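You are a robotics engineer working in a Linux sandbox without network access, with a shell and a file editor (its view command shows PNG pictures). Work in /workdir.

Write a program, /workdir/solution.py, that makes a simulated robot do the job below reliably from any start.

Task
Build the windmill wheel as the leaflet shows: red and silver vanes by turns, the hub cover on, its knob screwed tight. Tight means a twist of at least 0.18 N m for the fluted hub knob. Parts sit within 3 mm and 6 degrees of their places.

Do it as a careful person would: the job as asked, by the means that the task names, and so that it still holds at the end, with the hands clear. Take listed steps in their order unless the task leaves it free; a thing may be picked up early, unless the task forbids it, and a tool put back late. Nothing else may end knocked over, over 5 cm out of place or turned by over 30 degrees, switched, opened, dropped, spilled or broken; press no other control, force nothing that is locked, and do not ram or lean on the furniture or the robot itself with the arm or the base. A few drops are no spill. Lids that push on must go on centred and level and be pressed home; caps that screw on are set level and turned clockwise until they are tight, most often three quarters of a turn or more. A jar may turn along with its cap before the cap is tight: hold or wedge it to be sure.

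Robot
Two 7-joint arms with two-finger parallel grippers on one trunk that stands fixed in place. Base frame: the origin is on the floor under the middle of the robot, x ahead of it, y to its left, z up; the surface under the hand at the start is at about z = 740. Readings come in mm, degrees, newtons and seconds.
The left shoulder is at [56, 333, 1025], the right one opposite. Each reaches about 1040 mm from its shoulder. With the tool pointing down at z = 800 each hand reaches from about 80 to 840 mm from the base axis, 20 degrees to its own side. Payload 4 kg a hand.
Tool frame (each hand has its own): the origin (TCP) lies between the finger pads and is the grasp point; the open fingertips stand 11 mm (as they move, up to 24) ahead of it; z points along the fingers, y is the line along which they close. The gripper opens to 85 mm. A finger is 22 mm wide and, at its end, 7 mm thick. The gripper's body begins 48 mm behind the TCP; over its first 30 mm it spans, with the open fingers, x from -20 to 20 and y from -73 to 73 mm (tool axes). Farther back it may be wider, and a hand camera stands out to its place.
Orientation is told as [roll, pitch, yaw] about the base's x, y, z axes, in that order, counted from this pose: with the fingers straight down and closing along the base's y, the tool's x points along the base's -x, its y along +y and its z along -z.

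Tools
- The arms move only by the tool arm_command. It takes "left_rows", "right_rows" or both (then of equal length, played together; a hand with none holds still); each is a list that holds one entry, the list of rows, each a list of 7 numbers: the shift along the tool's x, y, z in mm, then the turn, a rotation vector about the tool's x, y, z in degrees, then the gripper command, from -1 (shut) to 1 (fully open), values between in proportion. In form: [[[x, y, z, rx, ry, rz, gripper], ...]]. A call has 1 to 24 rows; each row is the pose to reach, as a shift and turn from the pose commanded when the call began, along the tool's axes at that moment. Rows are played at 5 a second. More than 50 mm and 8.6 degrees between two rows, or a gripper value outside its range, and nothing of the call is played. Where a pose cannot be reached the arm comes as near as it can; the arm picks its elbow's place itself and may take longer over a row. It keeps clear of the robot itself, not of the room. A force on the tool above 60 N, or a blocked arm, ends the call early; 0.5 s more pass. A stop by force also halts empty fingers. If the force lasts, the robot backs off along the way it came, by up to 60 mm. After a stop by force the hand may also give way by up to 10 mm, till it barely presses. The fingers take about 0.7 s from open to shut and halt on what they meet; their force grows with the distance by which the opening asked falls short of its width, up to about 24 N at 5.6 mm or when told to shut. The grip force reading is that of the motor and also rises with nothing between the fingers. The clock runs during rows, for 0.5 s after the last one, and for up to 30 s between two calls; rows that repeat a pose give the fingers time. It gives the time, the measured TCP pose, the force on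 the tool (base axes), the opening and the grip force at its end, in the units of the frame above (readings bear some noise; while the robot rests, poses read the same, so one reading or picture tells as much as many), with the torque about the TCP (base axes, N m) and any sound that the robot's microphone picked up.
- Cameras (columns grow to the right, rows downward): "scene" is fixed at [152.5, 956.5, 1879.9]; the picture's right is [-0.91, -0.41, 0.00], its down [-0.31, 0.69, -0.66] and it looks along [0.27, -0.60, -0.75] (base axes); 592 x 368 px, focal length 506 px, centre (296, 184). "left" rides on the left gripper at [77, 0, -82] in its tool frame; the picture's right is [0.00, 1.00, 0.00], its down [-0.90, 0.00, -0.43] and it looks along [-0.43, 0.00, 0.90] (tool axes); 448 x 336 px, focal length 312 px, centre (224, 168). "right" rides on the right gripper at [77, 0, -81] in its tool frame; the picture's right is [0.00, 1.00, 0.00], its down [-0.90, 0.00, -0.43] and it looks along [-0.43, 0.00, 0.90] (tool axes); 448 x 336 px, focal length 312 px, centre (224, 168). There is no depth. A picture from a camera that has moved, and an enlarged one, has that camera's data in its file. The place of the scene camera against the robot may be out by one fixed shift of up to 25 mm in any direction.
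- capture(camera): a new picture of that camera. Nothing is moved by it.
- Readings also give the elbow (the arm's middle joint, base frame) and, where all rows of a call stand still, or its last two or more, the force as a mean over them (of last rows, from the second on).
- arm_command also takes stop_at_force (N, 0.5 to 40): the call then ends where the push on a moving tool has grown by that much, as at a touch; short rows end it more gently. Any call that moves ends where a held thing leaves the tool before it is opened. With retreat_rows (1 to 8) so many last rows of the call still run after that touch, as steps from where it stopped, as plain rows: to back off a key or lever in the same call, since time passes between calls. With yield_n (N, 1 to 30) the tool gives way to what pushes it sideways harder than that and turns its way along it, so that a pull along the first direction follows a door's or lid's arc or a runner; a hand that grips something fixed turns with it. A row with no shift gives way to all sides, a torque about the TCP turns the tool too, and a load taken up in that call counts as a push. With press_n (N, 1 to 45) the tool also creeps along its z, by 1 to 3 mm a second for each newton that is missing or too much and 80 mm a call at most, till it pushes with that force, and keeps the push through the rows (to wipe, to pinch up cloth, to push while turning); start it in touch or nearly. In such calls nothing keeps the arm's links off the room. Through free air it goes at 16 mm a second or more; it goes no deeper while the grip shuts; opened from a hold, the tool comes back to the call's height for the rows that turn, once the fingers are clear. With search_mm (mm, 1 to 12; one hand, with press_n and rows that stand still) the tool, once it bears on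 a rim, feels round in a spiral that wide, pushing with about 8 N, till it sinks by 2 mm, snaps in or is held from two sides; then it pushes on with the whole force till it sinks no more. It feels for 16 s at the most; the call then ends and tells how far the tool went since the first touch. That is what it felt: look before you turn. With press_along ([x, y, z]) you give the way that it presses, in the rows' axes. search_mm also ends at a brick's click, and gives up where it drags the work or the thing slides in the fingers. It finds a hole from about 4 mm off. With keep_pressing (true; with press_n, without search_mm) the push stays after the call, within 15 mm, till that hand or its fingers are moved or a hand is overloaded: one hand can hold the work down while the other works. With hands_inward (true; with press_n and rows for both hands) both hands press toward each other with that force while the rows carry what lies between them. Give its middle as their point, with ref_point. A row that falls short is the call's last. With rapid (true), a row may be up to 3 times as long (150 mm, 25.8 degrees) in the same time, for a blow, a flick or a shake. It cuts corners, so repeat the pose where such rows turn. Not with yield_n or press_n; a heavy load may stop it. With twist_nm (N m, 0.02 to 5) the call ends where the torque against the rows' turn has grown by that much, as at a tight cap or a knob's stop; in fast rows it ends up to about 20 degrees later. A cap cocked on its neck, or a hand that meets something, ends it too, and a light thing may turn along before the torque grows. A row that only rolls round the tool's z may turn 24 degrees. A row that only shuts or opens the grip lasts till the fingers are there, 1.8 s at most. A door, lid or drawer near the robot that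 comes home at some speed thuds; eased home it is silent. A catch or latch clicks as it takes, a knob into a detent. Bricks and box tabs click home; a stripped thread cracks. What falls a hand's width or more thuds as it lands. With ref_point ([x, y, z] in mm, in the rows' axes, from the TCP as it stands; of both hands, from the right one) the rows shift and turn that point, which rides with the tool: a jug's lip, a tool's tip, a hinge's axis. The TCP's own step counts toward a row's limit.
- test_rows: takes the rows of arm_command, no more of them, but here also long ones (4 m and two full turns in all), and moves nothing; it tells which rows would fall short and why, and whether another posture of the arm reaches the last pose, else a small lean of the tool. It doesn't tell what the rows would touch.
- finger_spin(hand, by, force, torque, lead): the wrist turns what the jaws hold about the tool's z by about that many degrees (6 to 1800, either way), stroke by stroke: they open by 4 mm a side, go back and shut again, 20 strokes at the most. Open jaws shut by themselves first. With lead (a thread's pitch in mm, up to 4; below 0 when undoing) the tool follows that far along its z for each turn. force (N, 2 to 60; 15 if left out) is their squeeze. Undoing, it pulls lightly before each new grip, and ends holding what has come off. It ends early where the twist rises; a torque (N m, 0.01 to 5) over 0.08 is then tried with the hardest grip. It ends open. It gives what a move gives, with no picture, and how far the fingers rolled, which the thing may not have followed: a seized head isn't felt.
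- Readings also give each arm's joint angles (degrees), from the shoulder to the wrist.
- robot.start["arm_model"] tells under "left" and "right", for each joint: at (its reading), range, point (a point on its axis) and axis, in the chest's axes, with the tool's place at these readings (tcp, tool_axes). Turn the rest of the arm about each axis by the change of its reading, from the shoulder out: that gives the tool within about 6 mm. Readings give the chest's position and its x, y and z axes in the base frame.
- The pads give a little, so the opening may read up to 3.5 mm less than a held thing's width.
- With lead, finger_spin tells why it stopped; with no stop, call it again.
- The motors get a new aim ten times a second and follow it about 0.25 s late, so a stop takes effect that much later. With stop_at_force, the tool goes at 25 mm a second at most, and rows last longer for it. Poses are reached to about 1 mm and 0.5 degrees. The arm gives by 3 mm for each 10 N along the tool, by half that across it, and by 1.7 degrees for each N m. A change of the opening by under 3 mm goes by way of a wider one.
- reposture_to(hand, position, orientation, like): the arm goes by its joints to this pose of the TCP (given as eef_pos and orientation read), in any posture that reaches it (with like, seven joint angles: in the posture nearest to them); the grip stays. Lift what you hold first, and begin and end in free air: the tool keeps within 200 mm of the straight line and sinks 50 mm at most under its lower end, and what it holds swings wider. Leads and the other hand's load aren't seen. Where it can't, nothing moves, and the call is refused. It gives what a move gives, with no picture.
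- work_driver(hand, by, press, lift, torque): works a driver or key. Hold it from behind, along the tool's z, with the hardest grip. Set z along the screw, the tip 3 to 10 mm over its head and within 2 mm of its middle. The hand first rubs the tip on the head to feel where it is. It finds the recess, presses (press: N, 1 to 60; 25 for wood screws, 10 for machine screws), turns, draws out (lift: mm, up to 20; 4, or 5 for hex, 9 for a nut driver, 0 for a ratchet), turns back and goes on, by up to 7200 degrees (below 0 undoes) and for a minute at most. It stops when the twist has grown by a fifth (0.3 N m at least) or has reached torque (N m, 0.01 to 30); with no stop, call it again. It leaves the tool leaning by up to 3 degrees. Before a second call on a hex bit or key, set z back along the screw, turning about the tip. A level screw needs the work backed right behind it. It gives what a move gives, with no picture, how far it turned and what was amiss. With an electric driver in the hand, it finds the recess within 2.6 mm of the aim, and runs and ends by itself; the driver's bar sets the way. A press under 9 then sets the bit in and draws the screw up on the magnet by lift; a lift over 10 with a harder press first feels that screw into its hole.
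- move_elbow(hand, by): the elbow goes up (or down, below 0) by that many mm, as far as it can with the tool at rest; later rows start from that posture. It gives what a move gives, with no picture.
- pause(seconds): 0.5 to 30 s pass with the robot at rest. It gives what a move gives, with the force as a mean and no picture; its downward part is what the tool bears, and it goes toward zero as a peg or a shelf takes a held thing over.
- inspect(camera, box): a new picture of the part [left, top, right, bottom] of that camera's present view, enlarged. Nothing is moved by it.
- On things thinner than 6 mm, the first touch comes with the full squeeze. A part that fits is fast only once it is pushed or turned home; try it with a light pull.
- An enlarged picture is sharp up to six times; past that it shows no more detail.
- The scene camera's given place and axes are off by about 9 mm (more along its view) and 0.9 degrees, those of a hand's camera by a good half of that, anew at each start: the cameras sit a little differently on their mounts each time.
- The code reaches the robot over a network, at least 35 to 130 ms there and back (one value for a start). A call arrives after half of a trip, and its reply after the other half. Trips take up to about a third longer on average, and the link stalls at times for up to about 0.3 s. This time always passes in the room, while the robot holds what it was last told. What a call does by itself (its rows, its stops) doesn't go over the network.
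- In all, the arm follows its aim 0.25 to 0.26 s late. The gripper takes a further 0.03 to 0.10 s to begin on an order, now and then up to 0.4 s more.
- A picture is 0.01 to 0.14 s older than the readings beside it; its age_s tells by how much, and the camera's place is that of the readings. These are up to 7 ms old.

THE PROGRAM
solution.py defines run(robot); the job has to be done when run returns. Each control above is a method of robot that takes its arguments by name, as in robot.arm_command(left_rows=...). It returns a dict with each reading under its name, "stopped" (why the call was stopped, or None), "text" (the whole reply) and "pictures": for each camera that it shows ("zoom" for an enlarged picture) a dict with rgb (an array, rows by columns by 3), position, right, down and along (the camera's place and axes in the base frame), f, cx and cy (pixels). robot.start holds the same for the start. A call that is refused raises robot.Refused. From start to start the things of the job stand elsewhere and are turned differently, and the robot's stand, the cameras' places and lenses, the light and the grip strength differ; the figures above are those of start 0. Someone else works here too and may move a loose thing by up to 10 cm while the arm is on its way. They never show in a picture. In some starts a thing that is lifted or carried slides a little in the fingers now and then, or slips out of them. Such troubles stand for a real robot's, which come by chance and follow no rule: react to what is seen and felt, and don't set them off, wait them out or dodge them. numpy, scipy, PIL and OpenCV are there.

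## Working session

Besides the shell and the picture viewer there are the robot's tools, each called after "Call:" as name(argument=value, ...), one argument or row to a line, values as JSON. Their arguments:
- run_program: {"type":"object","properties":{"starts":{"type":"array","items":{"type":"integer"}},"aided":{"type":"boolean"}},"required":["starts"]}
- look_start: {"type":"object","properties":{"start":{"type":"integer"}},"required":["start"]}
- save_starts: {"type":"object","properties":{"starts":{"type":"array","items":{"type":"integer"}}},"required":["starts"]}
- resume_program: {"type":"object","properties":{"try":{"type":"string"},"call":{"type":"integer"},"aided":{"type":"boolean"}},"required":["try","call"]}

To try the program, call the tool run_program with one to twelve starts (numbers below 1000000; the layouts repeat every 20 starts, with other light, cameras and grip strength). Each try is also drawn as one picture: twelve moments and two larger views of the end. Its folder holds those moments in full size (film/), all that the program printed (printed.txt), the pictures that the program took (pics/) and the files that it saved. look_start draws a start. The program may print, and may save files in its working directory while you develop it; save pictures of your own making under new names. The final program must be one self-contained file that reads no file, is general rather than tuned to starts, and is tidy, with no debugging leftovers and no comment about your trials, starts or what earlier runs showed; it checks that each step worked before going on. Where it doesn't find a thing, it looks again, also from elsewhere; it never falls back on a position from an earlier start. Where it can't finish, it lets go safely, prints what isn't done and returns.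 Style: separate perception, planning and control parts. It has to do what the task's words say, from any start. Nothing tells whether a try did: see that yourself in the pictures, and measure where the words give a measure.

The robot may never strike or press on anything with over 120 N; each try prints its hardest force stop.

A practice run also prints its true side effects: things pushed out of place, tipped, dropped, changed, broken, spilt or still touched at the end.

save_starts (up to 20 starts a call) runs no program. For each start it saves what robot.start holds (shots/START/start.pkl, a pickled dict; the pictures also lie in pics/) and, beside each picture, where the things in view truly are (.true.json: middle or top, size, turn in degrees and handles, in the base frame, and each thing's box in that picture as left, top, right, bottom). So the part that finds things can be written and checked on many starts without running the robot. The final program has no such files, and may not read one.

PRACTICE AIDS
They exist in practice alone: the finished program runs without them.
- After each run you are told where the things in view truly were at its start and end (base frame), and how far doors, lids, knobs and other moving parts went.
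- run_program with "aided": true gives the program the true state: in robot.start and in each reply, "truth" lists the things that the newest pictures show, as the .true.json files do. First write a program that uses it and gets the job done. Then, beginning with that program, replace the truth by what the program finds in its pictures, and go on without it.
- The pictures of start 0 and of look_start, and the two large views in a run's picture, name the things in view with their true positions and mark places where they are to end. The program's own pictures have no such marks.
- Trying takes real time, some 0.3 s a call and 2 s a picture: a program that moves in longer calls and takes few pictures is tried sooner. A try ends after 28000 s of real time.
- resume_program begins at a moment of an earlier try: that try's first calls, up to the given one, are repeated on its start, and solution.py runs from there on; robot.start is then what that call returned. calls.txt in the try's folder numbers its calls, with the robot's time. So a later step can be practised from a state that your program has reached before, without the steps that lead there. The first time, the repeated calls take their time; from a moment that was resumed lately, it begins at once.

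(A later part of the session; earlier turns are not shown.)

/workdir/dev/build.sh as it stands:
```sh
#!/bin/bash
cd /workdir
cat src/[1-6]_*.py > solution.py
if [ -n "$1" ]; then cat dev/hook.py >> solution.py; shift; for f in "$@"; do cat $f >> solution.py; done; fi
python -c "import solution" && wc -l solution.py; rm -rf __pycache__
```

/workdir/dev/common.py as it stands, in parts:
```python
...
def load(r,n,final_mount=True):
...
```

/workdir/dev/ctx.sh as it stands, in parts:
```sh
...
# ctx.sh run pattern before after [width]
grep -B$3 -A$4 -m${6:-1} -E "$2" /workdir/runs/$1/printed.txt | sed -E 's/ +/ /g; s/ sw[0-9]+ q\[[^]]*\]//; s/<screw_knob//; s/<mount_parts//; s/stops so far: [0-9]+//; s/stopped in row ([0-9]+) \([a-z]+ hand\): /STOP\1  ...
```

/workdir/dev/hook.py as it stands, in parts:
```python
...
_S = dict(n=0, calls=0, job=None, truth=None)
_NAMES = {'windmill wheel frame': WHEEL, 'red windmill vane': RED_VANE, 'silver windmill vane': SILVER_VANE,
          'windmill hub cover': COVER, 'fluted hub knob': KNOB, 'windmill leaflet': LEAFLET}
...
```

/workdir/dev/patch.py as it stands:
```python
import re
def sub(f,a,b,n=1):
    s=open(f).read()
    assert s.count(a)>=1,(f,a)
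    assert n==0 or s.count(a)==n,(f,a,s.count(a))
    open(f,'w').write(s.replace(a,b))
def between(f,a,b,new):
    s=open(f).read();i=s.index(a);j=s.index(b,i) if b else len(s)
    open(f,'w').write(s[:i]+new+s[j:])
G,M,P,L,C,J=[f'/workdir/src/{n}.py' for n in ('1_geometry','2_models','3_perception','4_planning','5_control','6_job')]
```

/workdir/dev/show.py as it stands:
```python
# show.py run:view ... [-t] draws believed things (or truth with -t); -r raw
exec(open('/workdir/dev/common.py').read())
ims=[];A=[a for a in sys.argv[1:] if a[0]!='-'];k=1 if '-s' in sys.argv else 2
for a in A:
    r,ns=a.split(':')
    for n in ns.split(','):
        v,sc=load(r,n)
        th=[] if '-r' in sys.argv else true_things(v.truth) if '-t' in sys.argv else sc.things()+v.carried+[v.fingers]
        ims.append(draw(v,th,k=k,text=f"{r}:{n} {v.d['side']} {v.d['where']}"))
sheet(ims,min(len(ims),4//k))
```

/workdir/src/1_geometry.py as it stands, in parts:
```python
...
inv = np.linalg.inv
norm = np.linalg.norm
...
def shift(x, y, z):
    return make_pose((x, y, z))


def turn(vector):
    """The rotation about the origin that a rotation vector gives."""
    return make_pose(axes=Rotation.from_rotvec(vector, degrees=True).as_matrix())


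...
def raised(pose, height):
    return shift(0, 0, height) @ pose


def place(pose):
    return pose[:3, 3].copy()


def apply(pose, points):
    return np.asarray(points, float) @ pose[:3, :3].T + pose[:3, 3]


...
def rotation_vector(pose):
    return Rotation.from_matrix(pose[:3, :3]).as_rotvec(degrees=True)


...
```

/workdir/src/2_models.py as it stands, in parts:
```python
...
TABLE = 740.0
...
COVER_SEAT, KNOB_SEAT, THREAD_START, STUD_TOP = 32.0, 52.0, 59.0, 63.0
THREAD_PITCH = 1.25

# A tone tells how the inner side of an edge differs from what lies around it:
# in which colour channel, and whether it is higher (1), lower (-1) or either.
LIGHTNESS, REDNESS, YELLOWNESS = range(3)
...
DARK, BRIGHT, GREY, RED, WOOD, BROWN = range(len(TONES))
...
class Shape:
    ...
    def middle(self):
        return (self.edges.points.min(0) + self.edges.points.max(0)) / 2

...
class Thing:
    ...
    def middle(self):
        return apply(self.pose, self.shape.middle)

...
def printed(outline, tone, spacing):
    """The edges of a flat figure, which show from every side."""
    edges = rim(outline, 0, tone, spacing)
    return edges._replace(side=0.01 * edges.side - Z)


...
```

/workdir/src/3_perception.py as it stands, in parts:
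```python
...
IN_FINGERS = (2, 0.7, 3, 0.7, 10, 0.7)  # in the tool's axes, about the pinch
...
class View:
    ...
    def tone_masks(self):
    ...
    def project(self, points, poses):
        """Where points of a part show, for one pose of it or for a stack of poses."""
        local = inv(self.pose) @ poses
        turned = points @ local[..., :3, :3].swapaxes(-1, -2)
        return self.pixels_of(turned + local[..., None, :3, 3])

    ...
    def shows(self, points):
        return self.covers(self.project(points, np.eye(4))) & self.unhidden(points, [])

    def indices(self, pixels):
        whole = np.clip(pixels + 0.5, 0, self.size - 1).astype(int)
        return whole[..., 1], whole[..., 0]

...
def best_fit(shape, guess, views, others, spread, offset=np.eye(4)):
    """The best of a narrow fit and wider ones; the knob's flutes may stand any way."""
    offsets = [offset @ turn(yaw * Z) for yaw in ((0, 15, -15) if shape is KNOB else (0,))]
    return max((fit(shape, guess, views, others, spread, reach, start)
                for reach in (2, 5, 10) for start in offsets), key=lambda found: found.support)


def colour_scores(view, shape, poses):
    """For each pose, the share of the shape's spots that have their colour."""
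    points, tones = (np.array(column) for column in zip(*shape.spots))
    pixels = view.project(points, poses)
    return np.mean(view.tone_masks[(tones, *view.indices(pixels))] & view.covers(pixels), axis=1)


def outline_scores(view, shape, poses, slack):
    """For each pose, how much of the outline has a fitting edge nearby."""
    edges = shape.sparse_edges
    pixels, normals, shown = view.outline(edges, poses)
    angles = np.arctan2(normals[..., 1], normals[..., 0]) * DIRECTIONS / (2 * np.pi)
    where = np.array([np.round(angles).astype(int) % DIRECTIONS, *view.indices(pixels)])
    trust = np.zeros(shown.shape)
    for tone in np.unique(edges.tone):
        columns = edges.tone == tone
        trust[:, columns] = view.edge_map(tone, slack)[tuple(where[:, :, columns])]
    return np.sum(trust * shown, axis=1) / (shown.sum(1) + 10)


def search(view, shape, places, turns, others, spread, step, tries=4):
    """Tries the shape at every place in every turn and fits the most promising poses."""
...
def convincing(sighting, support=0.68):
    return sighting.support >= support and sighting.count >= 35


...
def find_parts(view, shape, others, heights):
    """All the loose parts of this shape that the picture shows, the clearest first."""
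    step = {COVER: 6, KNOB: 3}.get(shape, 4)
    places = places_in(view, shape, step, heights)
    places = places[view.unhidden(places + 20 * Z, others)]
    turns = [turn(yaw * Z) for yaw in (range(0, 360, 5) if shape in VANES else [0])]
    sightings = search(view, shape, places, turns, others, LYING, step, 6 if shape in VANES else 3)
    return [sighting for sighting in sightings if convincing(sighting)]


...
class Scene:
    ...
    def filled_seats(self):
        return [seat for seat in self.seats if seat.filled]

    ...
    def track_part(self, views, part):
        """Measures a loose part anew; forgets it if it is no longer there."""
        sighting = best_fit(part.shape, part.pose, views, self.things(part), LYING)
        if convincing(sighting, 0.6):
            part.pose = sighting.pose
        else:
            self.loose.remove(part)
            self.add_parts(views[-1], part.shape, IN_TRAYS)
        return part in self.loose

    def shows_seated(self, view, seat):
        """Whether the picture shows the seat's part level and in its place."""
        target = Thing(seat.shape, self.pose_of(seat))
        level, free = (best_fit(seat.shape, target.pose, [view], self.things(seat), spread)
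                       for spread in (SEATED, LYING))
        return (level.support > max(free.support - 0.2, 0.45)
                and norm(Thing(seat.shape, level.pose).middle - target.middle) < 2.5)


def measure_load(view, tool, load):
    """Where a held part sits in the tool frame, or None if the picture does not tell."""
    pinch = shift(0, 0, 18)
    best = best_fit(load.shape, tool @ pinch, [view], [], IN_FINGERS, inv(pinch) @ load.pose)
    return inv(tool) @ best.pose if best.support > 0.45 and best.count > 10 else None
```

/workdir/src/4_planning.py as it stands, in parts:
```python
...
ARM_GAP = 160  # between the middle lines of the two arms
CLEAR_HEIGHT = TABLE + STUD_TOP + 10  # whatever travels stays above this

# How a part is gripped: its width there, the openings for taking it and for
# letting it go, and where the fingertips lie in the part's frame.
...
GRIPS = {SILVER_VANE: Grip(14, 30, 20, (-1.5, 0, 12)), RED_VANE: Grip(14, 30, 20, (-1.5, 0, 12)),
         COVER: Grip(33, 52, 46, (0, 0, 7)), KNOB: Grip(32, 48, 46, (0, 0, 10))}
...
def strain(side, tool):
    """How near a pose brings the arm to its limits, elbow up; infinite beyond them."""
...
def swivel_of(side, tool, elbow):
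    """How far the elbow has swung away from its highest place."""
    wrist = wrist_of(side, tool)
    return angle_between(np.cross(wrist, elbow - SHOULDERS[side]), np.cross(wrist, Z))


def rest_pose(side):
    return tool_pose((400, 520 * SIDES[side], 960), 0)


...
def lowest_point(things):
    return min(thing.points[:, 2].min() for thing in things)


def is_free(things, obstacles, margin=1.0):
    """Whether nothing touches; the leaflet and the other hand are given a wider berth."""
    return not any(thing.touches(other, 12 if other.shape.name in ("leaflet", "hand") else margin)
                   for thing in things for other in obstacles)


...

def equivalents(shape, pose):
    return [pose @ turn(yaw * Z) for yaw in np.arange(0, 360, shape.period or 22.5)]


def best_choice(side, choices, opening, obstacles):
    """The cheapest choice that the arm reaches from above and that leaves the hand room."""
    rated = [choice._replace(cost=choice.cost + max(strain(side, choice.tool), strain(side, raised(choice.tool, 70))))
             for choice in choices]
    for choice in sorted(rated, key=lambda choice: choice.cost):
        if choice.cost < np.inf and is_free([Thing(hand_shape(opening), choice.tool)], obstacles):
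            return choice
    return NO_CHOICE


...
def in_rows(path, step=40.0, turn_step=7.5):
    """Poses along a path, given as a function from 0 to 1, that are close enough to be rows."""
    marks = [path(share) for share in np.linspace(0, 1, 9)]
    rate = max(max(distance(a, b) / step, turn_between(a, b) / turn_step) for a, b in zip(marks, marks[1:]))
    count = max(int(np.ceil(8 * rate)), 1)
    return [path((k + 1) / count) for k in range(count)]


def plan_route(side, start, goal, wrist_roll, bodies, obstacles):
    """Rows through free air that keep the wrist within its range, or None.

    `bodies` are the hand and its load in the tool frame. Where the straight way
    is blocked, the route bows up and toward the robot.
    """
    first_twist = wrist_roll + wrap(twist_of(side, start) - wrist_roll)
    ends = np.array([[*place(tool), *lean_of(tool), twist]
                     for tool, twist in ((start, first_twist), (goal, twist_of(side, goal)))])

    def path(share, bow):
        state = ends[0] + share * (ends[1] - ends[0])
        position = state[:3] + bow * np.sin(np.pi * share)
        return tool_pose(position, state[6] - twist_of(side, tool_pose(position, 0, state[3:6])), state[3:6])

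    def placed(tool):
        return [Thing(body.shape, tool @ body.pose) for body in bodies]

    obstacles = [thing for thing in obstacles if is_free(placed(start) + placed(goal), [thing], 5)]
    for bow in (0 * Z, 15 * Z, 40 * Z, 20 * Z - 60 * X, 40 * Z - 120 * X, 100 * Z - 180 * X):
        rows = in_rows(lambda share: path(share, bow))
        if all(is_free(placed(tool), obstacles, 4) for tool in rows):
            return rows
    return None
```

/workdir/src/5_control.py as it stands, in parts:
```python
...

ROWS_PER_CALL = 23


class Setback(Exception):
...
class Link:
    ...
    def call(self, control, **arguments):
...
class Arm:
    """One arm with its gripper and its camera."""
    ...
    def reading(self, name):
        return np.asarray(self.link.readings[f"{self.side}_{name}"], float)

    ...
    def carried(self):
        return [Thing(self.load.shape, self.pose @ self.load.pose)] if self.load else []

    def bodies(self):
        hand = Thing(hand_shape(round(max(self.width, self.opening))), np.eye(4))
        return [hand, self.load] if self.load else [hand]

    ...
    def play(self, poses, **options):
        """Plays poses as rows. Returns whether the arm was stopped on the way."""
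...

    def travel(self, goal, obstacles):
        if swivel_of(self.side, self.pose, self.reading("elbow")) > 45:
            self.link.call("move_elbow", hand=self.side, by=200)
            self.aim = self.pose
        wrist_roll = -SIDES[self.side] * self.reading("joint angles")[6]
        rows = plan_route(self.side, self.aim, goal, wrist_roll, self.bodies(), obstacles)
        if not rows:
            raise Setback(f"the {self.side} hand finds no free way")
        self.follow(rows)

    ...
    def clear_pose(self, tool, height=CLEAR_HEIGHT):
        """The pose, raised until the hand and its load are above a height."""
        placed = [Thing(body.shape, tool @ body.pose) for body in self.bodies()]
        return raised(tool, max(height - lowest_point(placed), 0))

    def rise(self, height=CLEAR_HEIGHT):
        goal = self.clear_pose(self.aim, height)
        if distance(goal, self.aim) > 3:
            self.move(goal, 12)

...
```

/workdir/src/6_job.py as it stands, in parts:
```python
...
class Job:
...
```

```bash
cd /workdir; grep -E "s l |elbow" runs/019_start35/printed.txt | head -24 | sed -E 's/ +/ /g; s/ w[0-9.]+ F\[[^]]*\] T[-.0-9]+//; s/<mount_parts//; s/travel<send<//' | cut -c1-125; python - <<'E'
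import re,glob,numpy as np
for r in sorted(glob.glob('/workdir/runs/01[369]_*')):
    Q={'l':[],'r':[]}
    for l in open(r+'/printed.txt'):
        m=re.search(r's ([lr]) .* sw(\d+) q\[(.*?)\]',l)
        if m: Q[m[1]].append([*map(int,m[3].split()),int(m[2])])
    print(r[14:],*[f"{s}: q1 {q[:,0].min()}..{q[:,0].max()} q2min {q[:,1].min()} q6min {q[:,5].min()} sw {q[:,7].max()};" for s,q in ((s,np.array(q)) for s,q in Q.items())])
import pickle
for s in range(20):
    d=pickle.load(open(f'/workdir/shots/{s}/start.pkl','rb')); print(s,np.round(d['left_joint angles'][:3]),np.round(d['right_joint angles'][:3]),end=' | ')
print([j['range'] for j in d['arm_model']['left']['joints']] if 'joints' in d['arm_model']['left'] else d['arm_model']['left'])
E
python dev/show.py 19.33:12,13 -r
```

```text
[3] move_elbow {'hand': 'left', 'by': 200} None ['left hand out of reach, approached as far as the arm can: row 1']
[4] 13s l view_from n15 [ 599.2 34. 1081. ] f-90 l26 sw33 q[174 -42 132 56 8 79 59]
[6] 15s l view_from n4 [ 548. 115.6 1083.5] f-90 l26 sw28 q[158 -33 127 73 2 75 66]
[8] 18s l view_from n7 [537.5 48. 891.2] f-107 l0 sw75 q[175 -68 94 78 68 91 34]
[10] move_elbow {'hand': 'left', 'by': 200} None ['left hand out of reach, approached as far as the arm can: row 1']
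[11] 23s l view_from n12 [543.7 84. 930. ] f-27 l0 sw61 q[172 -58 103 77 56 87 -37]
[13] move_elbow {'hand': 'left', 'by': 200} None ['left hand out of reach, approached as far as the arm can: row 1']
[14] 28s l view_from n14 [572.4 118.7 988.9] f64 l0 sw37 q[ 175 -44 127 68 34 83 -107]
[16] 32s l travel<park<send n12 [398.9 518.8 956.9] f0 l0 sw53 q[ 97 -44 92 106 45 77 -17]
[28] move_elbow {'hand': 'left', 'by': 200} None ['left hand out of reach, approached as far as the arm can: row 1']
[29] 64s l view_from n15 [ 554.3 119.3 1082.7] f-90 l26 sw46 q[152 -40 109 72 17 77 56]
[31] move_elbow {'hand': 'left', 'by': 200} None ['left hand out of reach, approached as far as the arm can: row 1']
[32] 70s l view_from n8 [ 553.1 376.5 1083.3] f-90 l26 sw25 q[136 -35 137 66 -2 90 97]
[34] 74s l view_from n7 [ 536.7 581.4 1086.8] f-60 l26 sw22 q[120 -37 145 58 -6 90 91]
[36] 80s l travel<park<send n11 [399.9 521.2 958.7] f0 l0 sw9 q[123 -18 149 105 11 60 21]
[57] 123s l view_from n23 [486.3 527.5 848.5] f169 l2 sw13 q[ 138 -37 158 97 16 51 -155]
[58] 124s l view_from n3 [494.5 528.2 839.5] f-176 l2 sw10 q[ 141 -38 162 96 14 50 -168]
[60] 126s l move<reach_for n4 [526.6 493.7 810. ] f-176 l1 sw9 q[ 150 -41 166 96 15 45 -175]
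[62] 127s l move<take n2 [526.5 494.2 802.2] f-176 l2 sw8 q[ 150 -42 166 96 16 43 -176]
[63] 129s l feel_toward<take n7 [526.8 494.1 778.6] f-176 l2 sw8 q[ 151 -44 168 97 15 40 -176]
[64] 130s l set_opening<take n1 [526.8 494.2 778.8] f-176 l2 sw8 q[ 151 -44 168 97 15 40 -176]
[65] 132s l move<rise<take n7 [526.9 493.9 848.1] f-176 l2 sw8 q[ 150 -38 165 94 14 50 -174]
[66] 134s l weigh_load<take n6 [526.8 493.8 847.8] f-176 l2 sw8 q[ 150 -38 165 94 14 50 -174]
[67] 139s l line_up n23 [543.7 210.4 849.3] f12 l1 sw45 q[158 -52 120 94 50 65 -65]
013_start11 l: q1 -23..63 q2min 16 q6min 25 sw 38; r: q1 -48..54 q2min 16 q6min 30 sw 42;
013_start12 l: q1 -30..42 q2min 16 q6min 27 sw 35; r: q1 -52..48 q2min 16 q6min 30 sw 49;
013_start2 l: q1 -37..34 q2min 16 q6min 33 sw 27; r: q1 -34..58 q2min 4 q6min 31 sw 41;
013_start5 l: q1 -37..43 q2min 16 q6min 39 sw 35; r: q1 -39..30 q2min 16 q6min 32 sw 32;
016_start1 l: q1 -36..69 q2min 16 q6min 35 sw 30; r: q1 -22..67 q2min 13 q6min 38 sw 42;
016_start3 l: q1 -37..48 q2min 15 q6min 40 sw 24; r: q1 -52..55 q2min 16 q6min 31 sw 40;
016_start6 l: q1 -37..51 q2min 16 q6min 34 sw 36; r: q1 -28..33 q2min 15 q6min 28 sw 29;
016_start7 l: q1 -39..53 q2min 16 q6min 29 sw 34; r: q1 -18..40 q2min 14 q6min 29 sw 20;
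016_start8 l: q1 -32..54 q2min 16 q6min 28 sw 21; r: q1 -31..41 q2min -6 q6min 19 sw 27;
016_start9 l: q1 -31..51 q2min 7 q6min 21 sw 33; r: q1 -45..48 q2min 14 q6min 36 sw 35;
019_start20 l: q1 -36..50 q2min 16 q6min 30 sw 30; r: q1 -23..46 q2min 2 q6min 28 sw 26;
019_start24 l: q1 -41..37 q2min 16 q6min 30 sw 30; r: q1 -25..41 q2min 14 q6min 30 sw 27;
019_start30 l: q1 -31..45 q2min 15 q6min 30 sw 21; r: q1 -44..57 q2min 16 q6min 26 sw 23;
019_start33 l: q1 -75..43 q2min 9 q6min 30 sw 43; r: q1 -40..76 q2min 7 q6min 31 sw 33;
019_start34 l: q1 -27..45 q2min 16 q6min 28 sw 34; r: q1 -32..32 q2min 15 q6min 27 sw 31;
019_start35 l: q1 97..176 q2min -77 q6min 27 sw 97; r: q1 -22..55 q2min -3 q6min 31 sw 30;
019_start36 l: q1 -38..57 q2min 16 q6min 30 sw 27; r: q1 -38..35 q2min -1 q6min 28 sw 37;
019_start37 l: q1 -35..40 q2min 16 q6min 28 sw 37; r: q1 -31..34 q2min 14 q6min 31 sw 27;
019_start38 l: q1 -40..63 q2min 16 q6min 26 sw 39; r: q1 -21..51 q2min 14 q6min 25 sw 21;
019_start39 l: q1 -49..64 q2min 15 q6min 28 sw 30; r: q1 -4..60 q2min 13 q6min 21 sw 28;
0 [-51.   6.  -3.] [ -0.  20. -40.] | 1 [30. 24. 58.] [39. 17. -6.] | 2 [-11.  26. -39.] [ -9.  18. -45.] | 3 [  0.  18. -35.] [-24.  31. -64.] | 4 [ -7.  18. -24.] [  8.  20. -31.] | 5 [-14.  36. -47.] [-24.  32. -57.] | 6 [-16.  23. -41.] [  2.  34. -39.] | 7 [-22.  33. -42.] [ 16.  22. -24.] | 8 [ -7.  29. -40.] [ -7.  31. -45.] | 9 [ -4.  29. -38.] [-24.  34. -61.] | 10 [ -8.  28. -38.] [ -9.  32. -45.] | 11 [  7.  21. -31.] [-29.  40. -60.] | 12 [  0.  32. -36.] [-26.  32. -67.] | 13 [ 10.  20. -28.] [-16.  16. -48.] | 14 [ -8.  27. -37.] [-10.  32. -46.] | 15 [123. -43.  76.] [  8.  23. -33.] | 16 [30. 27. 50.] [-14.  32. -51.] | 17 [ -2.  20. -22.] [-22.  33. -62.] | 18 [33. 24. 64.] [41. 19. -5.] | 19 [12. 17.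 34.] [44. 21. -3.] | {'at': [12.16, 17.25, 33.87, 93.83, -10.02, 71.96, -156.37], 'range': [[-175.0, 175.0], [-126.0, 126.0], [-175.0, 175.0], [2.0, 145.0], [-175.0, 175.0], [-117.0, 117.0], [-175.0, 175.0]], 'point': [[60.0, 330.0, -128.4], [61.1, 335.3, 0.0], [123.5, 328.3, 200.9], [186.7, 309.3, 400.8], [370.5, 382.9, 335.2], [462.8, 423.1, 302.4], [462.9, 422.9, 135.0]], 'axis': [[0.0, 0.0, -1.0], [0.2106, 0.9776, 0.0], [0.2899, -0.0625, 0.955], [-0.3455, 0.9238, 0.1653], [0.8712, 0.3812, -0.3095], [-0.4009, 0.9161, -0.0001], [0.0002, 0.0, -1.0]], 'slides': [False, False, False, False, False, False, False], 'tcp': [462.9, 422.9, -7.1], 'tool_axes': [[-1.0, 0.0, -0.0002], [0.0, 1.0, 0.0], [0.0002, 0.0, -1.0]]}
```

View /workdir/v/a.png

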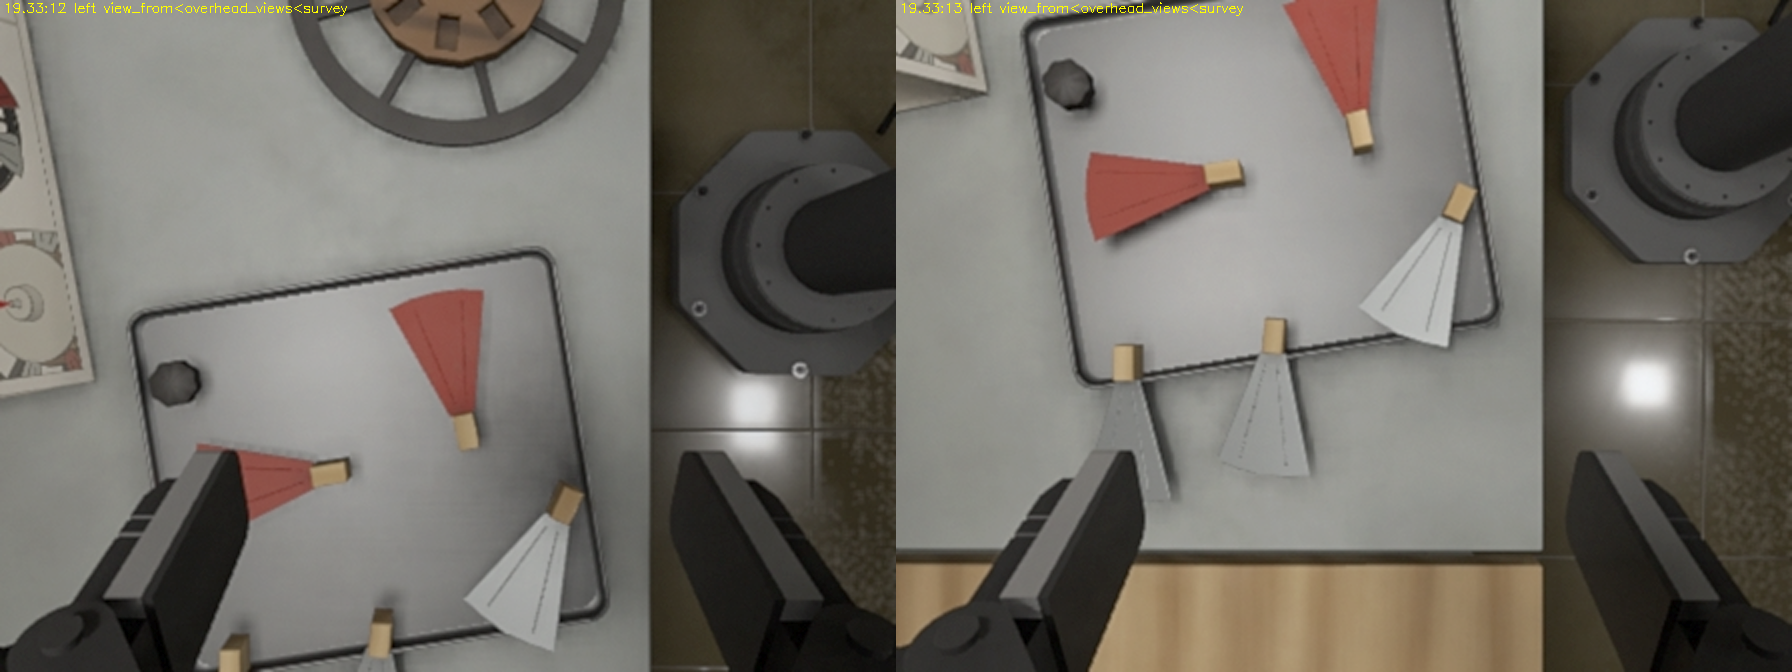

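```bash
cd /workdir
cat > dev/x_post.py <<'E'

def run(robot):
    job = Job(robot); A = job.arms['left']; link = A.link
    def tryit(tag, pos, ori):
        try:
            r = link.call('reposture_to', hand='left', position=list(map(float,pos)), orientation=ori, like=[-25, 16, 5, 104, 0, 60, 30])
            print('RES', tag, r['time'], r['stopped'], A.reading('joint angles'), place(A.pose), A.reading('orientation')); A.aim = A.pose
        except Setback as e: print('RES', tag, e)
    print(A.reading('joint angles'), place(A.pose))
    q0, p0 = A.reading('joint angles').tolist(), place(A.pose).tolist()
    tryit('rest high', (400, 520, 1050), [0, 0, 0])
    for pos in ((400, 520, 1050), (400, 520, 960), (550, 200, 1050)):
        try:
            link.call('reposture_to', hand='left', position=list(pos), orientation=[0, 0, 0], like=[150, -20, 160, 100, 0, 60, 0]); print('RES back', A.reading('joint angles'))
        except Setback as e: print('RES back', e)
        tryit('in place', pos, [0, 0, 0])
E
dev/build.sh dev dev/x_post.py
```

```text
1812 solution.py
```

Call:
run_program(
  starts=[35],
  aided=true,
)

```text
start 35: the program ran to its end; ended at 81 s after 7 calls; force stops 0; side effects: none; picture: runs/020_start35/film.png
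truly, at the start (base frame, mm): windmill wheel frame middle [554.0, 83.0, 771.0], turned -179.0 degrees; silver windmill vane middle [480.0, 492.0, 757.0], turned -176.0 degrees; red windmill vane middle [553.0, 273.0, 756.0], turned 16.0 degrees; silver windmill vane middle [518.0, 376.0, 756.0], turned 2.0 degrees; red windmill vane middle [495.0, -131.0, 756.0], turned -66.0 degrees; silver windmill vane middle [698.0, 586.0, 752.0], turned 151.0 degrees; red windmill vane middle [665.0, 382.0, 756.0], turned 2.0 degrees; silver windmill vane middle [487.0, -369.0, 756.0], turned 86.0 degrees; red windmill vane middle [513.0, -246.0, 756.0], turned 1.0 degrees; windmill hub cover middle [677.0, -263.0, 754.0], turned -5.0 degrees; fluted hub knob middle [729.0, 290.0, 756.0], turned -122.0 degrees; windmill vane tray middle [596.0, 379.0, 747.0], turned -88.0 degrees; windmill parts tray middle [592.0, -245.0, 747.0], turned -89.0 degrees
truly, at the end (base frame, mm): windmill wheel frame middle [554.0, 83.0, 771.0], turned -179.0 degrees; silver windmill vane middle [480.0, 492.0, 757.0], turned -176.0 degrees; red windmill vane middle [553.0, 273.0, 756.0], turned 16.0 degrees; silver windmill vane middle [518.0, 376.0, 756.0], turned 2.0 degrees; red windmill vane middle [495.0, -131.0, 756.0], turned -66.0 degrees; silver windmill vane middle [698.0, 586.0, 752.0], turned 151.0 degrees; red windmill vane middle [665.0, 382.0, 756.0], turned 2.0 degrees; silver windmill vane middle [487.0, -369.0, 756.0], turned 86.0 degrees; red windmill vane middle [513.0, -246.0, 756.0], turned 1.0 degrees; windmill hub cover middle [677.0, -263.0, 754.0], turned -5.0 degrees; fluted hub knob middle [729.0, 290.0, 756.0], turned -122.0 degrees; windmill vane tray middle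 [596.0, 379.0, 747.0], turned -88.0 degrees; windmill parts tray middle [592.0, -245.0, 747.0], turned -89.0 degrees
[121.8 -42.2  76.5  95.9  40.9  94.5 134.2] [ 430.1  332.6 1060.3]
[1] reposture_to {'hand': 'left', 'position': [400.0, 520.0, 1050.0], 'orientation': [0, 0, 0], 'like': [-25, 16, 5, 104, 0, 60, 30]} None []
RES rest high 2.0 None [ 99.7 -52.7  70.3  94.1  50.2 102.8 154.7] [ 400.1  520.1 1050.2] [-0.1 -0.1  0.1]
[2] reposture_to {'hand': 'left', 'position': [400, 520, 1050], 'orientation': [0, 0, 0], 'like': [150, -20, 160, 100, 0, 60, 0]} None []
RES back [  23.    21.3   73.6   94.1  -20.6   80.5 -126.7]
[3] reposture_to {'hand': 'left', 'position': [400.0, 520.0, 1050.0], 'orientation': [0, 0, 0], 'like': [-25, 16, 5, 104, 0, 60, 30]} None []
RES in place 31.9 None [ -77.1   51.  -105.4   91.2   49.9  101.   156.1] [ 400.1  520.1 1050.5] [ 0.  -0.2  0.1]
[4] reposture_to {'hand': 'left', 'position': [400, 520, 960], 'orientation': [0, 0, 0], 'like': [150, -20, 160, 100, 0, 60, 0]} None []
RES back [  18.8   27.2   69.4  105.6  -28.    67.  -119.8]
[5] reposture_to {'hand': 'left', 'position': [400.0, 520.0, 960.0], 'orientation': [0, 0, 0], 'like': [-25, 16, 5, 104, 0, 60, 30]} None []
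RES in place 60.5 None [ -72.7   68.6 -111.5  102.6   63.6  104.9  142.2] [399.8 520.2 959.6] [0.1 0.2 0.3]
[6] reposture_to {'hand': 'left', 'position': [550, 200, 1050], 'orientation': [0, 0, 0], 'like': [150, -20, 160, 100, 0, 60, 0]} None []
RES back [157.2 -51.4  90.3  71.1  52.8 101.4 127.7]
[7] reposture_to {'hand': 'left', 'position': [550.0, 200.0, 1050.0], 'orientation': [0, 0, 0], 'like': [-25, 16, 5, 104, 0, 60, 30]} None []
RES in place 81.4 None [-18.5  50.5 -85.1  67.5  51.4 100.6 129.2] [ 550.5  199.9 1050.3] [ 0.   0.1 -0.2]
```

```bash
cd /workdir; sed -i 's/\[0, 0, 0\]/[0, 0, 180]/g; s/like=\[150, -20, 160, 100, 0, 60, 0\]/like=[140, -20, 160, 100, 0, 60, 25]/' dev/x_post.py; dev/build.sh dev dev/x_post.py
```

```text
1812 solution.py
```

Call:
run_program(
  starts=[35],
  aided=true,
)

```text
start 35: the program ran to its end; ended at 56 s after 7 calls; force stops 0; side effects: none; picture: runs/021_start35/film.png
truly, at the start (base frame, mm): windmill wheel frame middle [554.0, 83.0, 771.0], turned -179.0 degrees; silver windmill vane middle [480.0, 492.0, 757.0], turned -176.0 degrees; red windmill vane middle [553.0, 273.0, 756.0], turned 16.0 degrees; silver windmill vane middle [518.0, 376.0, 756.0], turned 2.0 degrees; red windmill vane middle [495.0, -131.0, 756.0], turned -66.0 degrees; silver windmill vane middle [698.0, 586.0, 752.0], turned 151.0 degrees; red windmill vane middle [665.0, 382.0, 756.0], turned 2.0 degrees; silver windmill vane middle [487.0, -369.0, 756.0], turned 86.0 degrees; red windmill vane middle [513.0, -246.0, 756.0], turned 1.0 degrees; windmill hub cover middle [677.0, -263.0, 754.0], turned -5.0 degrees; fluted hub knob middle [729.0, 290.0, 756.0], turned -122.0 degrees; windmill vane tray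 middle [596.0, 379.0, 747.0], turned -88.0 degrees; windmill parts tray middle [592.0, -245.0, 747.0], turned -89.0 degrees
truly, at the end (base frame, mm): windmill wheel frame middle [554.0, 83.0, 771.0], turned -179.0 degrees; silver windmill vane middle [480.0, 492.0, 757.0], turned -176.0 degrees; red windmill vane middle [553.0, 273.0, 756.0], turned 16.0 degrees; silver windmill vane middle [518.0, 376.0, 756.0], turned 2.0 degrees; red windmill vane middle [495.0, -131.0, 756.0], turned -66.0 degrees; silver windmill vane middle [698.0, 586.0, 752.0], turned 151.0 degrees; red windmill vane middle [665.0, 382.0, 756.0], turned 2.0 degrees; silver windmill vane middle [487.0, -369.0, 756.0], turned 86.0 degrees; red windmill vane middle [513.0, -246.0, 756.0], turned 1.0 degrees; windmill hub cover middle [677.0, -263.0, 754.0], turned -5.0 degrees; fluted hub knob middle [729.0, 290.0, 756.0], turned -122.0 degrees; windmill vane tray middle [596.0, 379.0, 747.0], turned -88.0 degrees; windmill parts tray middle [592.0, -245.0, 747.0], turned -89.0 degrees
[121.8 -42.2  76.5  95.9  40.9  94.5 134.2] [ 430.1  332.6 1060.3]
[1] reposture_to {'hand': 'left', 'position': [400.0, 520.0, 1050.0], 'orientation': [0, 0, 180], 'like': [-25, 16, 5, 104, 0, 60, 30]} None []
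RES rest high 7.5 None [-30.1  11.6  -0.7  92.7   0.1  75.6  29.4] [ 400.1  520.4 1050.3] [  0.    0.1 179.9]
[2] reposture_to {'hand': 'left', 'position': [400, 520, 1050], 'orientation': [0, 0, 180], 'like': [140, -20, 160, 100, 0, 60, 25]} None []
RES back [125.3 -12.3 152.7  93.4   5.7  75.8  26.4]
[3] reposture_to {'hand': 'left', 'position': [400.0, 520.0, 1050.0], 'orientation': [0, 0, 180], 'like': [-25, 16, 5, 104, 0, 60, 30]} None []
RES in place 23.1 None [-31.   11.5  -2.1  92.7   0.4  75.5  28.8] [ 400.1  519.8 1050.7] [  -0.1    0.2 -179.9]
[4] reposture_to {'hand': 'left', 'position': [400, 520, 960], 'orientation': [0, 0, 180], 'like': [140, -20, 160, 100, 0, 60, 25]} None []
RES back [127.8 -17.5 154.9 104.6   8.4  60.   23.8]
[5] reposture_to {'hand': 'left', 'position': [400.0, 520.0, 960.0], 'orientation': [0, 0, 180], 'like': [-25, 16, 5, 104, 0, 60, 30]} None []
RES in place 38.5 None [-25.5  16.4   4.9 104.   -1.5  59.8  30.9] [400.4 519.9 959.8] [  0.   -0.2 180. ]
[6] reposture_to {'hand': 'left', 'position': [550, 200, 1050], 'orientation': [0, 0, 180], 'like': [140, -20, 160, 100, 0, 60, 25]} None []
RES back [172.2 -30.2 144.7  70.8  17.1  83.8 -25.7]
[7] reposture_to {'hand': 'left', 'position': [550.0, 200.0, 1050.0], 'orientation': [0, 0, 180], 'like': [-25, 16, 5, 104, 0, 60, 30]} None []
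RES in place 55.6 None [ 18.5  27.5   6.4  69.5  -3.   83.1 -12.3] [ 549.9  199.5 1049.8] [  0.    0.  179.8]
```

```bash
cd /workdir; python - <<'E'
exec(open('/workdir/dev/patch.py').read())
# colour check
sub(P,'''def outline_scores(view''','''def has_its_colour(view, shape, pose):
    """Whether a part is red or not, as it should be, by most of its spots that show."""
    points, tones = map(np.array, zip(*shape.spots))
    red = view.tone_masks[RED][view.indices(view.project(points, pose))]
    shown = view.shows(apply(pose, points)) & (tones != WOOD)
    return np.sum(shown & (red == (tones == RED))) > shown.sum() / 2


def outline_scores(view''')
sub(P,"points, tones = (np.array(column) for column in zip(*shape.spots))","points, tones = map(np.array, zip(*shape.spots))")
sub(P,"    return [sighting for sighting in sightings if convincing(sighting)]","    return [s for s in sightings if convincing(s) and has_its_colour(view, shape, s.pose)]")
sub(P,"        if convincing(sighting, 0.6):\n","        if convincing(sighting, 0.6) and has_its_colour(views[0], part.shape, sighting.pose):\n")
sub(P,'''        return (level.support > max(free.support - 0.2, 0.45)
''','''        return (level.support > max(free.support - 0.2, 0.45)
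                and has_its_colour(view, seat.shape, level.pose)
''')
sub(P,'''    pinch = shift(0, 0, 18)
    best = best_fit(load.shape, tool @ pinch, [view], [], IN_FINGERS, inv(pinch) @ load.pose)''','''    best = best_fit(load.shape, tool @ PINCH, [view], [], IN_FINGERS, inv(PINCH) @ load.pose)''')
sub(M,'''THREAD_PITCH = 1.25
''','''THREAD_PITCH = 1.25

PINCH = shift(0, 0, 18)  # the place in the tool frame about which a held part can pivot
''')
sub(L,'''def equivalents(shape, pose):''','''def sagged(load):
    """A held part, in the tool frame, as it would hang after a bad slide in the fingers."""
    slide = shift(0, 0, 8) @ turn(-0.62 * load.middle[0] * Y)
    return Thing(load.shape, PINCH @ slide @ inv(PINCH) @ load.pose)


def equivalents(shape, pose):''')
sub(L,'''CLEAR_HEIGHT = TABLE + STUD_TOP + 10  # whatever travels stays above this
''','''CLEAR_HEIGHT = TABLE + STUD_TOP + 10  # whatever travels stays above this
SAG_ROOM = 33  # so much lower, there is nothing to meet but the stud and the leaflet
''')
between(L,"    for bow in (0 * Z",None,'''    for up, back in ((0, 0), (20, 0), (40, 0), (60, 0), (20, 60), (40, 120), (100, 180)):
        route = partial(path, bow=up * Z - back * X)
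        if all(is_free(placed(tool), obstacles, 4) for tool in in_rows(route, 14)):
            return in_rows(route)
    return None
''')
sub(C,"        return [hand, self.load] if self.load else [hand]","        return [hand, self.load, sagged(self.load)] if self.load else [hand]")
sub(C,"        return raised(tool, max(height - lowest_point(placed), 0))",'''        lowest = min(lowest_point(placed[:2]), lowest_point(placed) + SAG_ROOM)
        return raised(tool, max(height - lowest, 0))''')
sub(C,'''    def travel(self, goal, obstacles):
        if swivel_of(self.side, self.pose, self.reading("elbow")) > 45:
            self.link.call("move_elbow", hand=self.side, by=200)
            self.aim = self.pose
''','''    def mend_posture(self):
        """Restores the posture that the plans count on: no joint turned over, the elbow up."""
        joints = self.reading("joint angles")
        if not self.load and (np.abs(joints[[0, 2, 4]]).max() > 95 or joints[5] < 0):
            with suppress(Setback):
                self.rise(TABLE + 200)
            self.link.call("reposture_to", hand=self.side, orientation=[0, 0, 180], like=REST_JOINTS,
                           position=place(raised(rest_pose(self.side), 90)).tolist())
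            self.aim = self.pose
        if swivel_of(self.side, self.pose, self.reading("elbow")) > 45:
            self.link.call("move_elbow", hand=self.side, by=200)
            self.aim = self.pose

    def travel(self, goal, obstacles):
        self.mend_posture()
''')
sub(C,'''ROWS_PER_CALL = 23
''','''ROWS_PER_CALL = 23
REST_JOINTS = [-25, 16, 5, 104, 0, 60, 30]
''')
sub(L,"strain(side, raised(choice.tool, 70))","strain(side, raised(choice.tool, 85))")
E
cat dev/t2.py; time python dev/t2.py 2>&1 | cut -c1-220 | tail -24
```

```text
exec(open('/workdir/dev/common.py').read())
def true_scene(s):
    th={}
    for c in ['scene','left','right']:
        for t in json.load(open(f'/workdir/shots/{s}/pics/000_{c}.true.json'))['things']: th[(t['name'],tuple(t['centre']))]=t
    sc=Scene()
    for t in true_things(th.values()):
        if t.shape is WHEEL: t.pose=level_pose((*t.pose[:2,3],740),wrap(yaw_of(t.pose),45));sc.wheel=t
        elif t.shape is LEAFLET: sc.leaflet=t
        else: sc.loose.append(t);sc.landmarks=np.vstack([sc.landmarks,t.points])
    return sc
if __name__=='__main__':
  for s in range(20):
    sc=true_scene(s);o=[];t0=time.time()
    o.append('cal%d%d'%tuple(len(list(calibration_poses(a,sc.wheel))) for a in SIDES))
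    o.append('onw%d'%sum(in_the_way(sc,p) for p in sc.loose))
    for shape in (*VANES,COVER,KNOB):
        while sc.open_seats(shape):
            t=plan_transfer(sc,shape)
            if t.seat: o.append(f"{t.side[0]}{'F' if abs(facing_of(t.hold))>90 and shape in VANES else ''}{lean_of(t.hold)[:2].round().astype(int) if norm(lean_of(t.hold))>1 else ''}")
            else:
                sc.loose.remove(t.part);sc.bare[:]=True;tool=plan_resting(sc,t.side,t.part,t.hold);t.part.pose=tool@inv(t.hold);sc.loose.append(t.part);o.append('RELAY '+t.part.shape.name+txt(t.part.pose));continue
            t.seat.filled=True;sc.loose.remove(t.part)
        o.append('|')
    p=plan_screwing(sc,[])
    o.append(f'{p.turner} {p.stroke} lean {norm(lean_of(p.grip)):.0f} tw {twist_of(p.turner,sc.wheel.pose@p.grip):.0f} rest {bearing(place(p.rest))+yaw_of(sc.wheel.pose):.0f} {norm(lean_of(p.rest)):.0f} face {facing_of(p.rest)-bearing(place(p.rest)):.0f} {strain(p.holder,sc.wheel.pose@p.rest):.1f}' if p else 'NOSCREW')
    print(s,' '.join(o),round(time.time()-t0,1))
0 cal33 onw0 l l[ 0 20] r l | r l l r | r | l | left 135 lean 0 tw 67 rest -61 36 face 90 0.0 2.2
1 cal33 onw0 l l[ 0 10] l r | l l r[  0 -10] r | r | l | right 135 lean 0 tw 66 rest 68 36 face -90 0.0 2.5
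2 cal33 onw0 l l l r | l r l r | r | l | left 135 lean 0 tw 63 rest -63 36 face 90 0.0 2.3
3 cal33 onw0 l[  0 -20] l[ 0 10] l[ 0 10] r | r[  0 -10] r l[  0 -20] r | r | l[  0 -12] | right 135 lean 0 tw 75 rest 164 18 face -90 0.1 1.9
4 cal33 onw0 l l l r | l r l r | r | l | right 135 lean 0 tw 67 rest 97 36 face -90 0.0 2.3
5 cal33 onw0 l l[  0 -10] r l | l r l r | r | l | left 135 lean 0 tw 63 rest -97 36 face 90 0.0 2.1
6 cal33 onw0 l l l r | l l[ 0 10] l r | r | l | left 135 lean 0 tw 63 rest -66 36 face 90 0.0 2.4
7 cal33 onw0 l l l r | l l l r | r | l[  0 -12] | right 135 lean 0 tw 66 rest 78 36 face -90 0.0 2.3
8 cal33 onw0 l l r[ 0 10] l | l r l r[ 0 10] | r | l | left 135 lean 0 tw 70 rest -66 36 face 90 0.0 2.4
9 cal33 onw0 l[  0 -10] l l[ 0 10] r | r[  0 -10] r l[ 0 10] r | r[  0 -12] | l[  0 -12] | right 135 lean 0 tw 62 rest 110 36 face -90 0.0 2.0
10 cal33 onw0 l r l r | r l[  0 -10] l r[ 0 10] | r | l | left 135 lean 0 tw 67 rest -69 36 face 90 0.0 2.5
11 cal33 onw0 l[  0 -28] r[  0 -20] r[ 0 10] l[ 0 10] | r[  0 -10] r l[  0 -20] r[ 0 10] | r[  0 -12] | l[  0 -36] | right 135 lean 0 tw 69 rest 113 36 face -90 0.0 1.7
12 cal33 onw0 r[  0 -20] l[  0 -28] r[ 0 10] l[ 0 10] | r[  0 -10] l[  0 -28] r r[ 0 10] | r[  0 -12] | l[  0 -24] | right 135 lean 0 tw 66 rest 110 36 face -90 0.0 1.7
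13 cal33 onw0 l[ 0 10] r l[ 0 10] l[  0 -20] | l[ 0 10] r l r | r[  0 -12] | l[  0 -24] | right 135 lean 0 tw 61 rest 105 36 face -90 0.0 1.7
14 cal33 onw0 l[ 0 10] l l r | l r l r | r | l | left 135 lean 0 tw 65 rest -97 36 face 90 0.0 2.4
15 cal33 onw0 l l r l[ 0 10] | l l l r | r | l | right 135 lean 0 tw 66 rest 69 36 face -90 0.0 2.2
16 cal33 onw0 l l l r | l r l r | r | l[  0 -12] | left 135 lean 0 tw 67 rest -60 36 face 90 0.0 2.3
17 cal33 onw0 l l l[  0 -10] r | r l r l | r | l | left 135 lean 0 tw 61 rest -68 36 face 90 0.0 2.1
18 cal33 onw0 l l l r | l l r l | r | l | right 135 lean 0 tw 68 rest 105 36 face -270 0.0 2.2
19 cal33 onw0 l l r l | l[ 0 10] r l l | r | l | left 135 lean 0 tw 67 rest -70 36 face 90 0.0 2.2
real	0m43.785s
user	0m43.874s
sys	0m0.064s
```

```bash
cd /workdir; cat > dev/x_drop.py <<'E'

_rng = np.random.default_rng(); _dropped = set(); _DROP = globals().get('_DROP', 1.0)
_follow = Arm.follow
def _f(arm, poses):
    names = [sys._getframe(k).f_code.co_name for k in (1, 2, 3)]
    n = len(_S['job'].scene.filled_seats())
    if arm.load and names == ['travel', 'send', 'line_up'] and n not in _dropped:
        _dropped.add(n)
        if _rng.random() < _DROP:
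            k = _rng.integers(0, len(poses) + 1); print('      DROP', arm.load.shape.name, k, len(poses))
            ps = ([*poses, poses[-1], poses[-1], poses[-1]])[:k + 3]
            if len(ps) > 20: arm.play(ps[:-10]); k -= len(ps) - 10; ps = ps[-10:]
            g = (GRIPS[arm.load.shape].width + 6) / 42.5 - 1
            rows = [[*place(s).tolist(), *rotation_vector(s).tolist(), g if i >= k else -1] for i, s in enumerate(inv(arm.aim) @ ps)]
            arm.link.call('arm_command', **{arm.side + '_rows': [rows]}); arm.aim = ps[-1]
            arm.link.call('pause', seconds=1.0)
            T = arm.link.robot.capture(camera='scene')['truth'] + arm.link.robot.capture(camera=arm.side)['truth']
            T = [t for t in T if _NAMES.get(t['name']) is arm.load.shape]
            print('      LANDED', place(arm.pose), sorted({(round(norm(t['centre'] - arm.carried()[0].middle)), tuple(t['centre']), t['tilt']) for t in T})[:2])
            arm.play([arm.aim])
    _follow(arm, poses)
Arm.follow = _f
E
dev/build.sh dev dev/x_drop.py
```

```text
1847 solution.py
```

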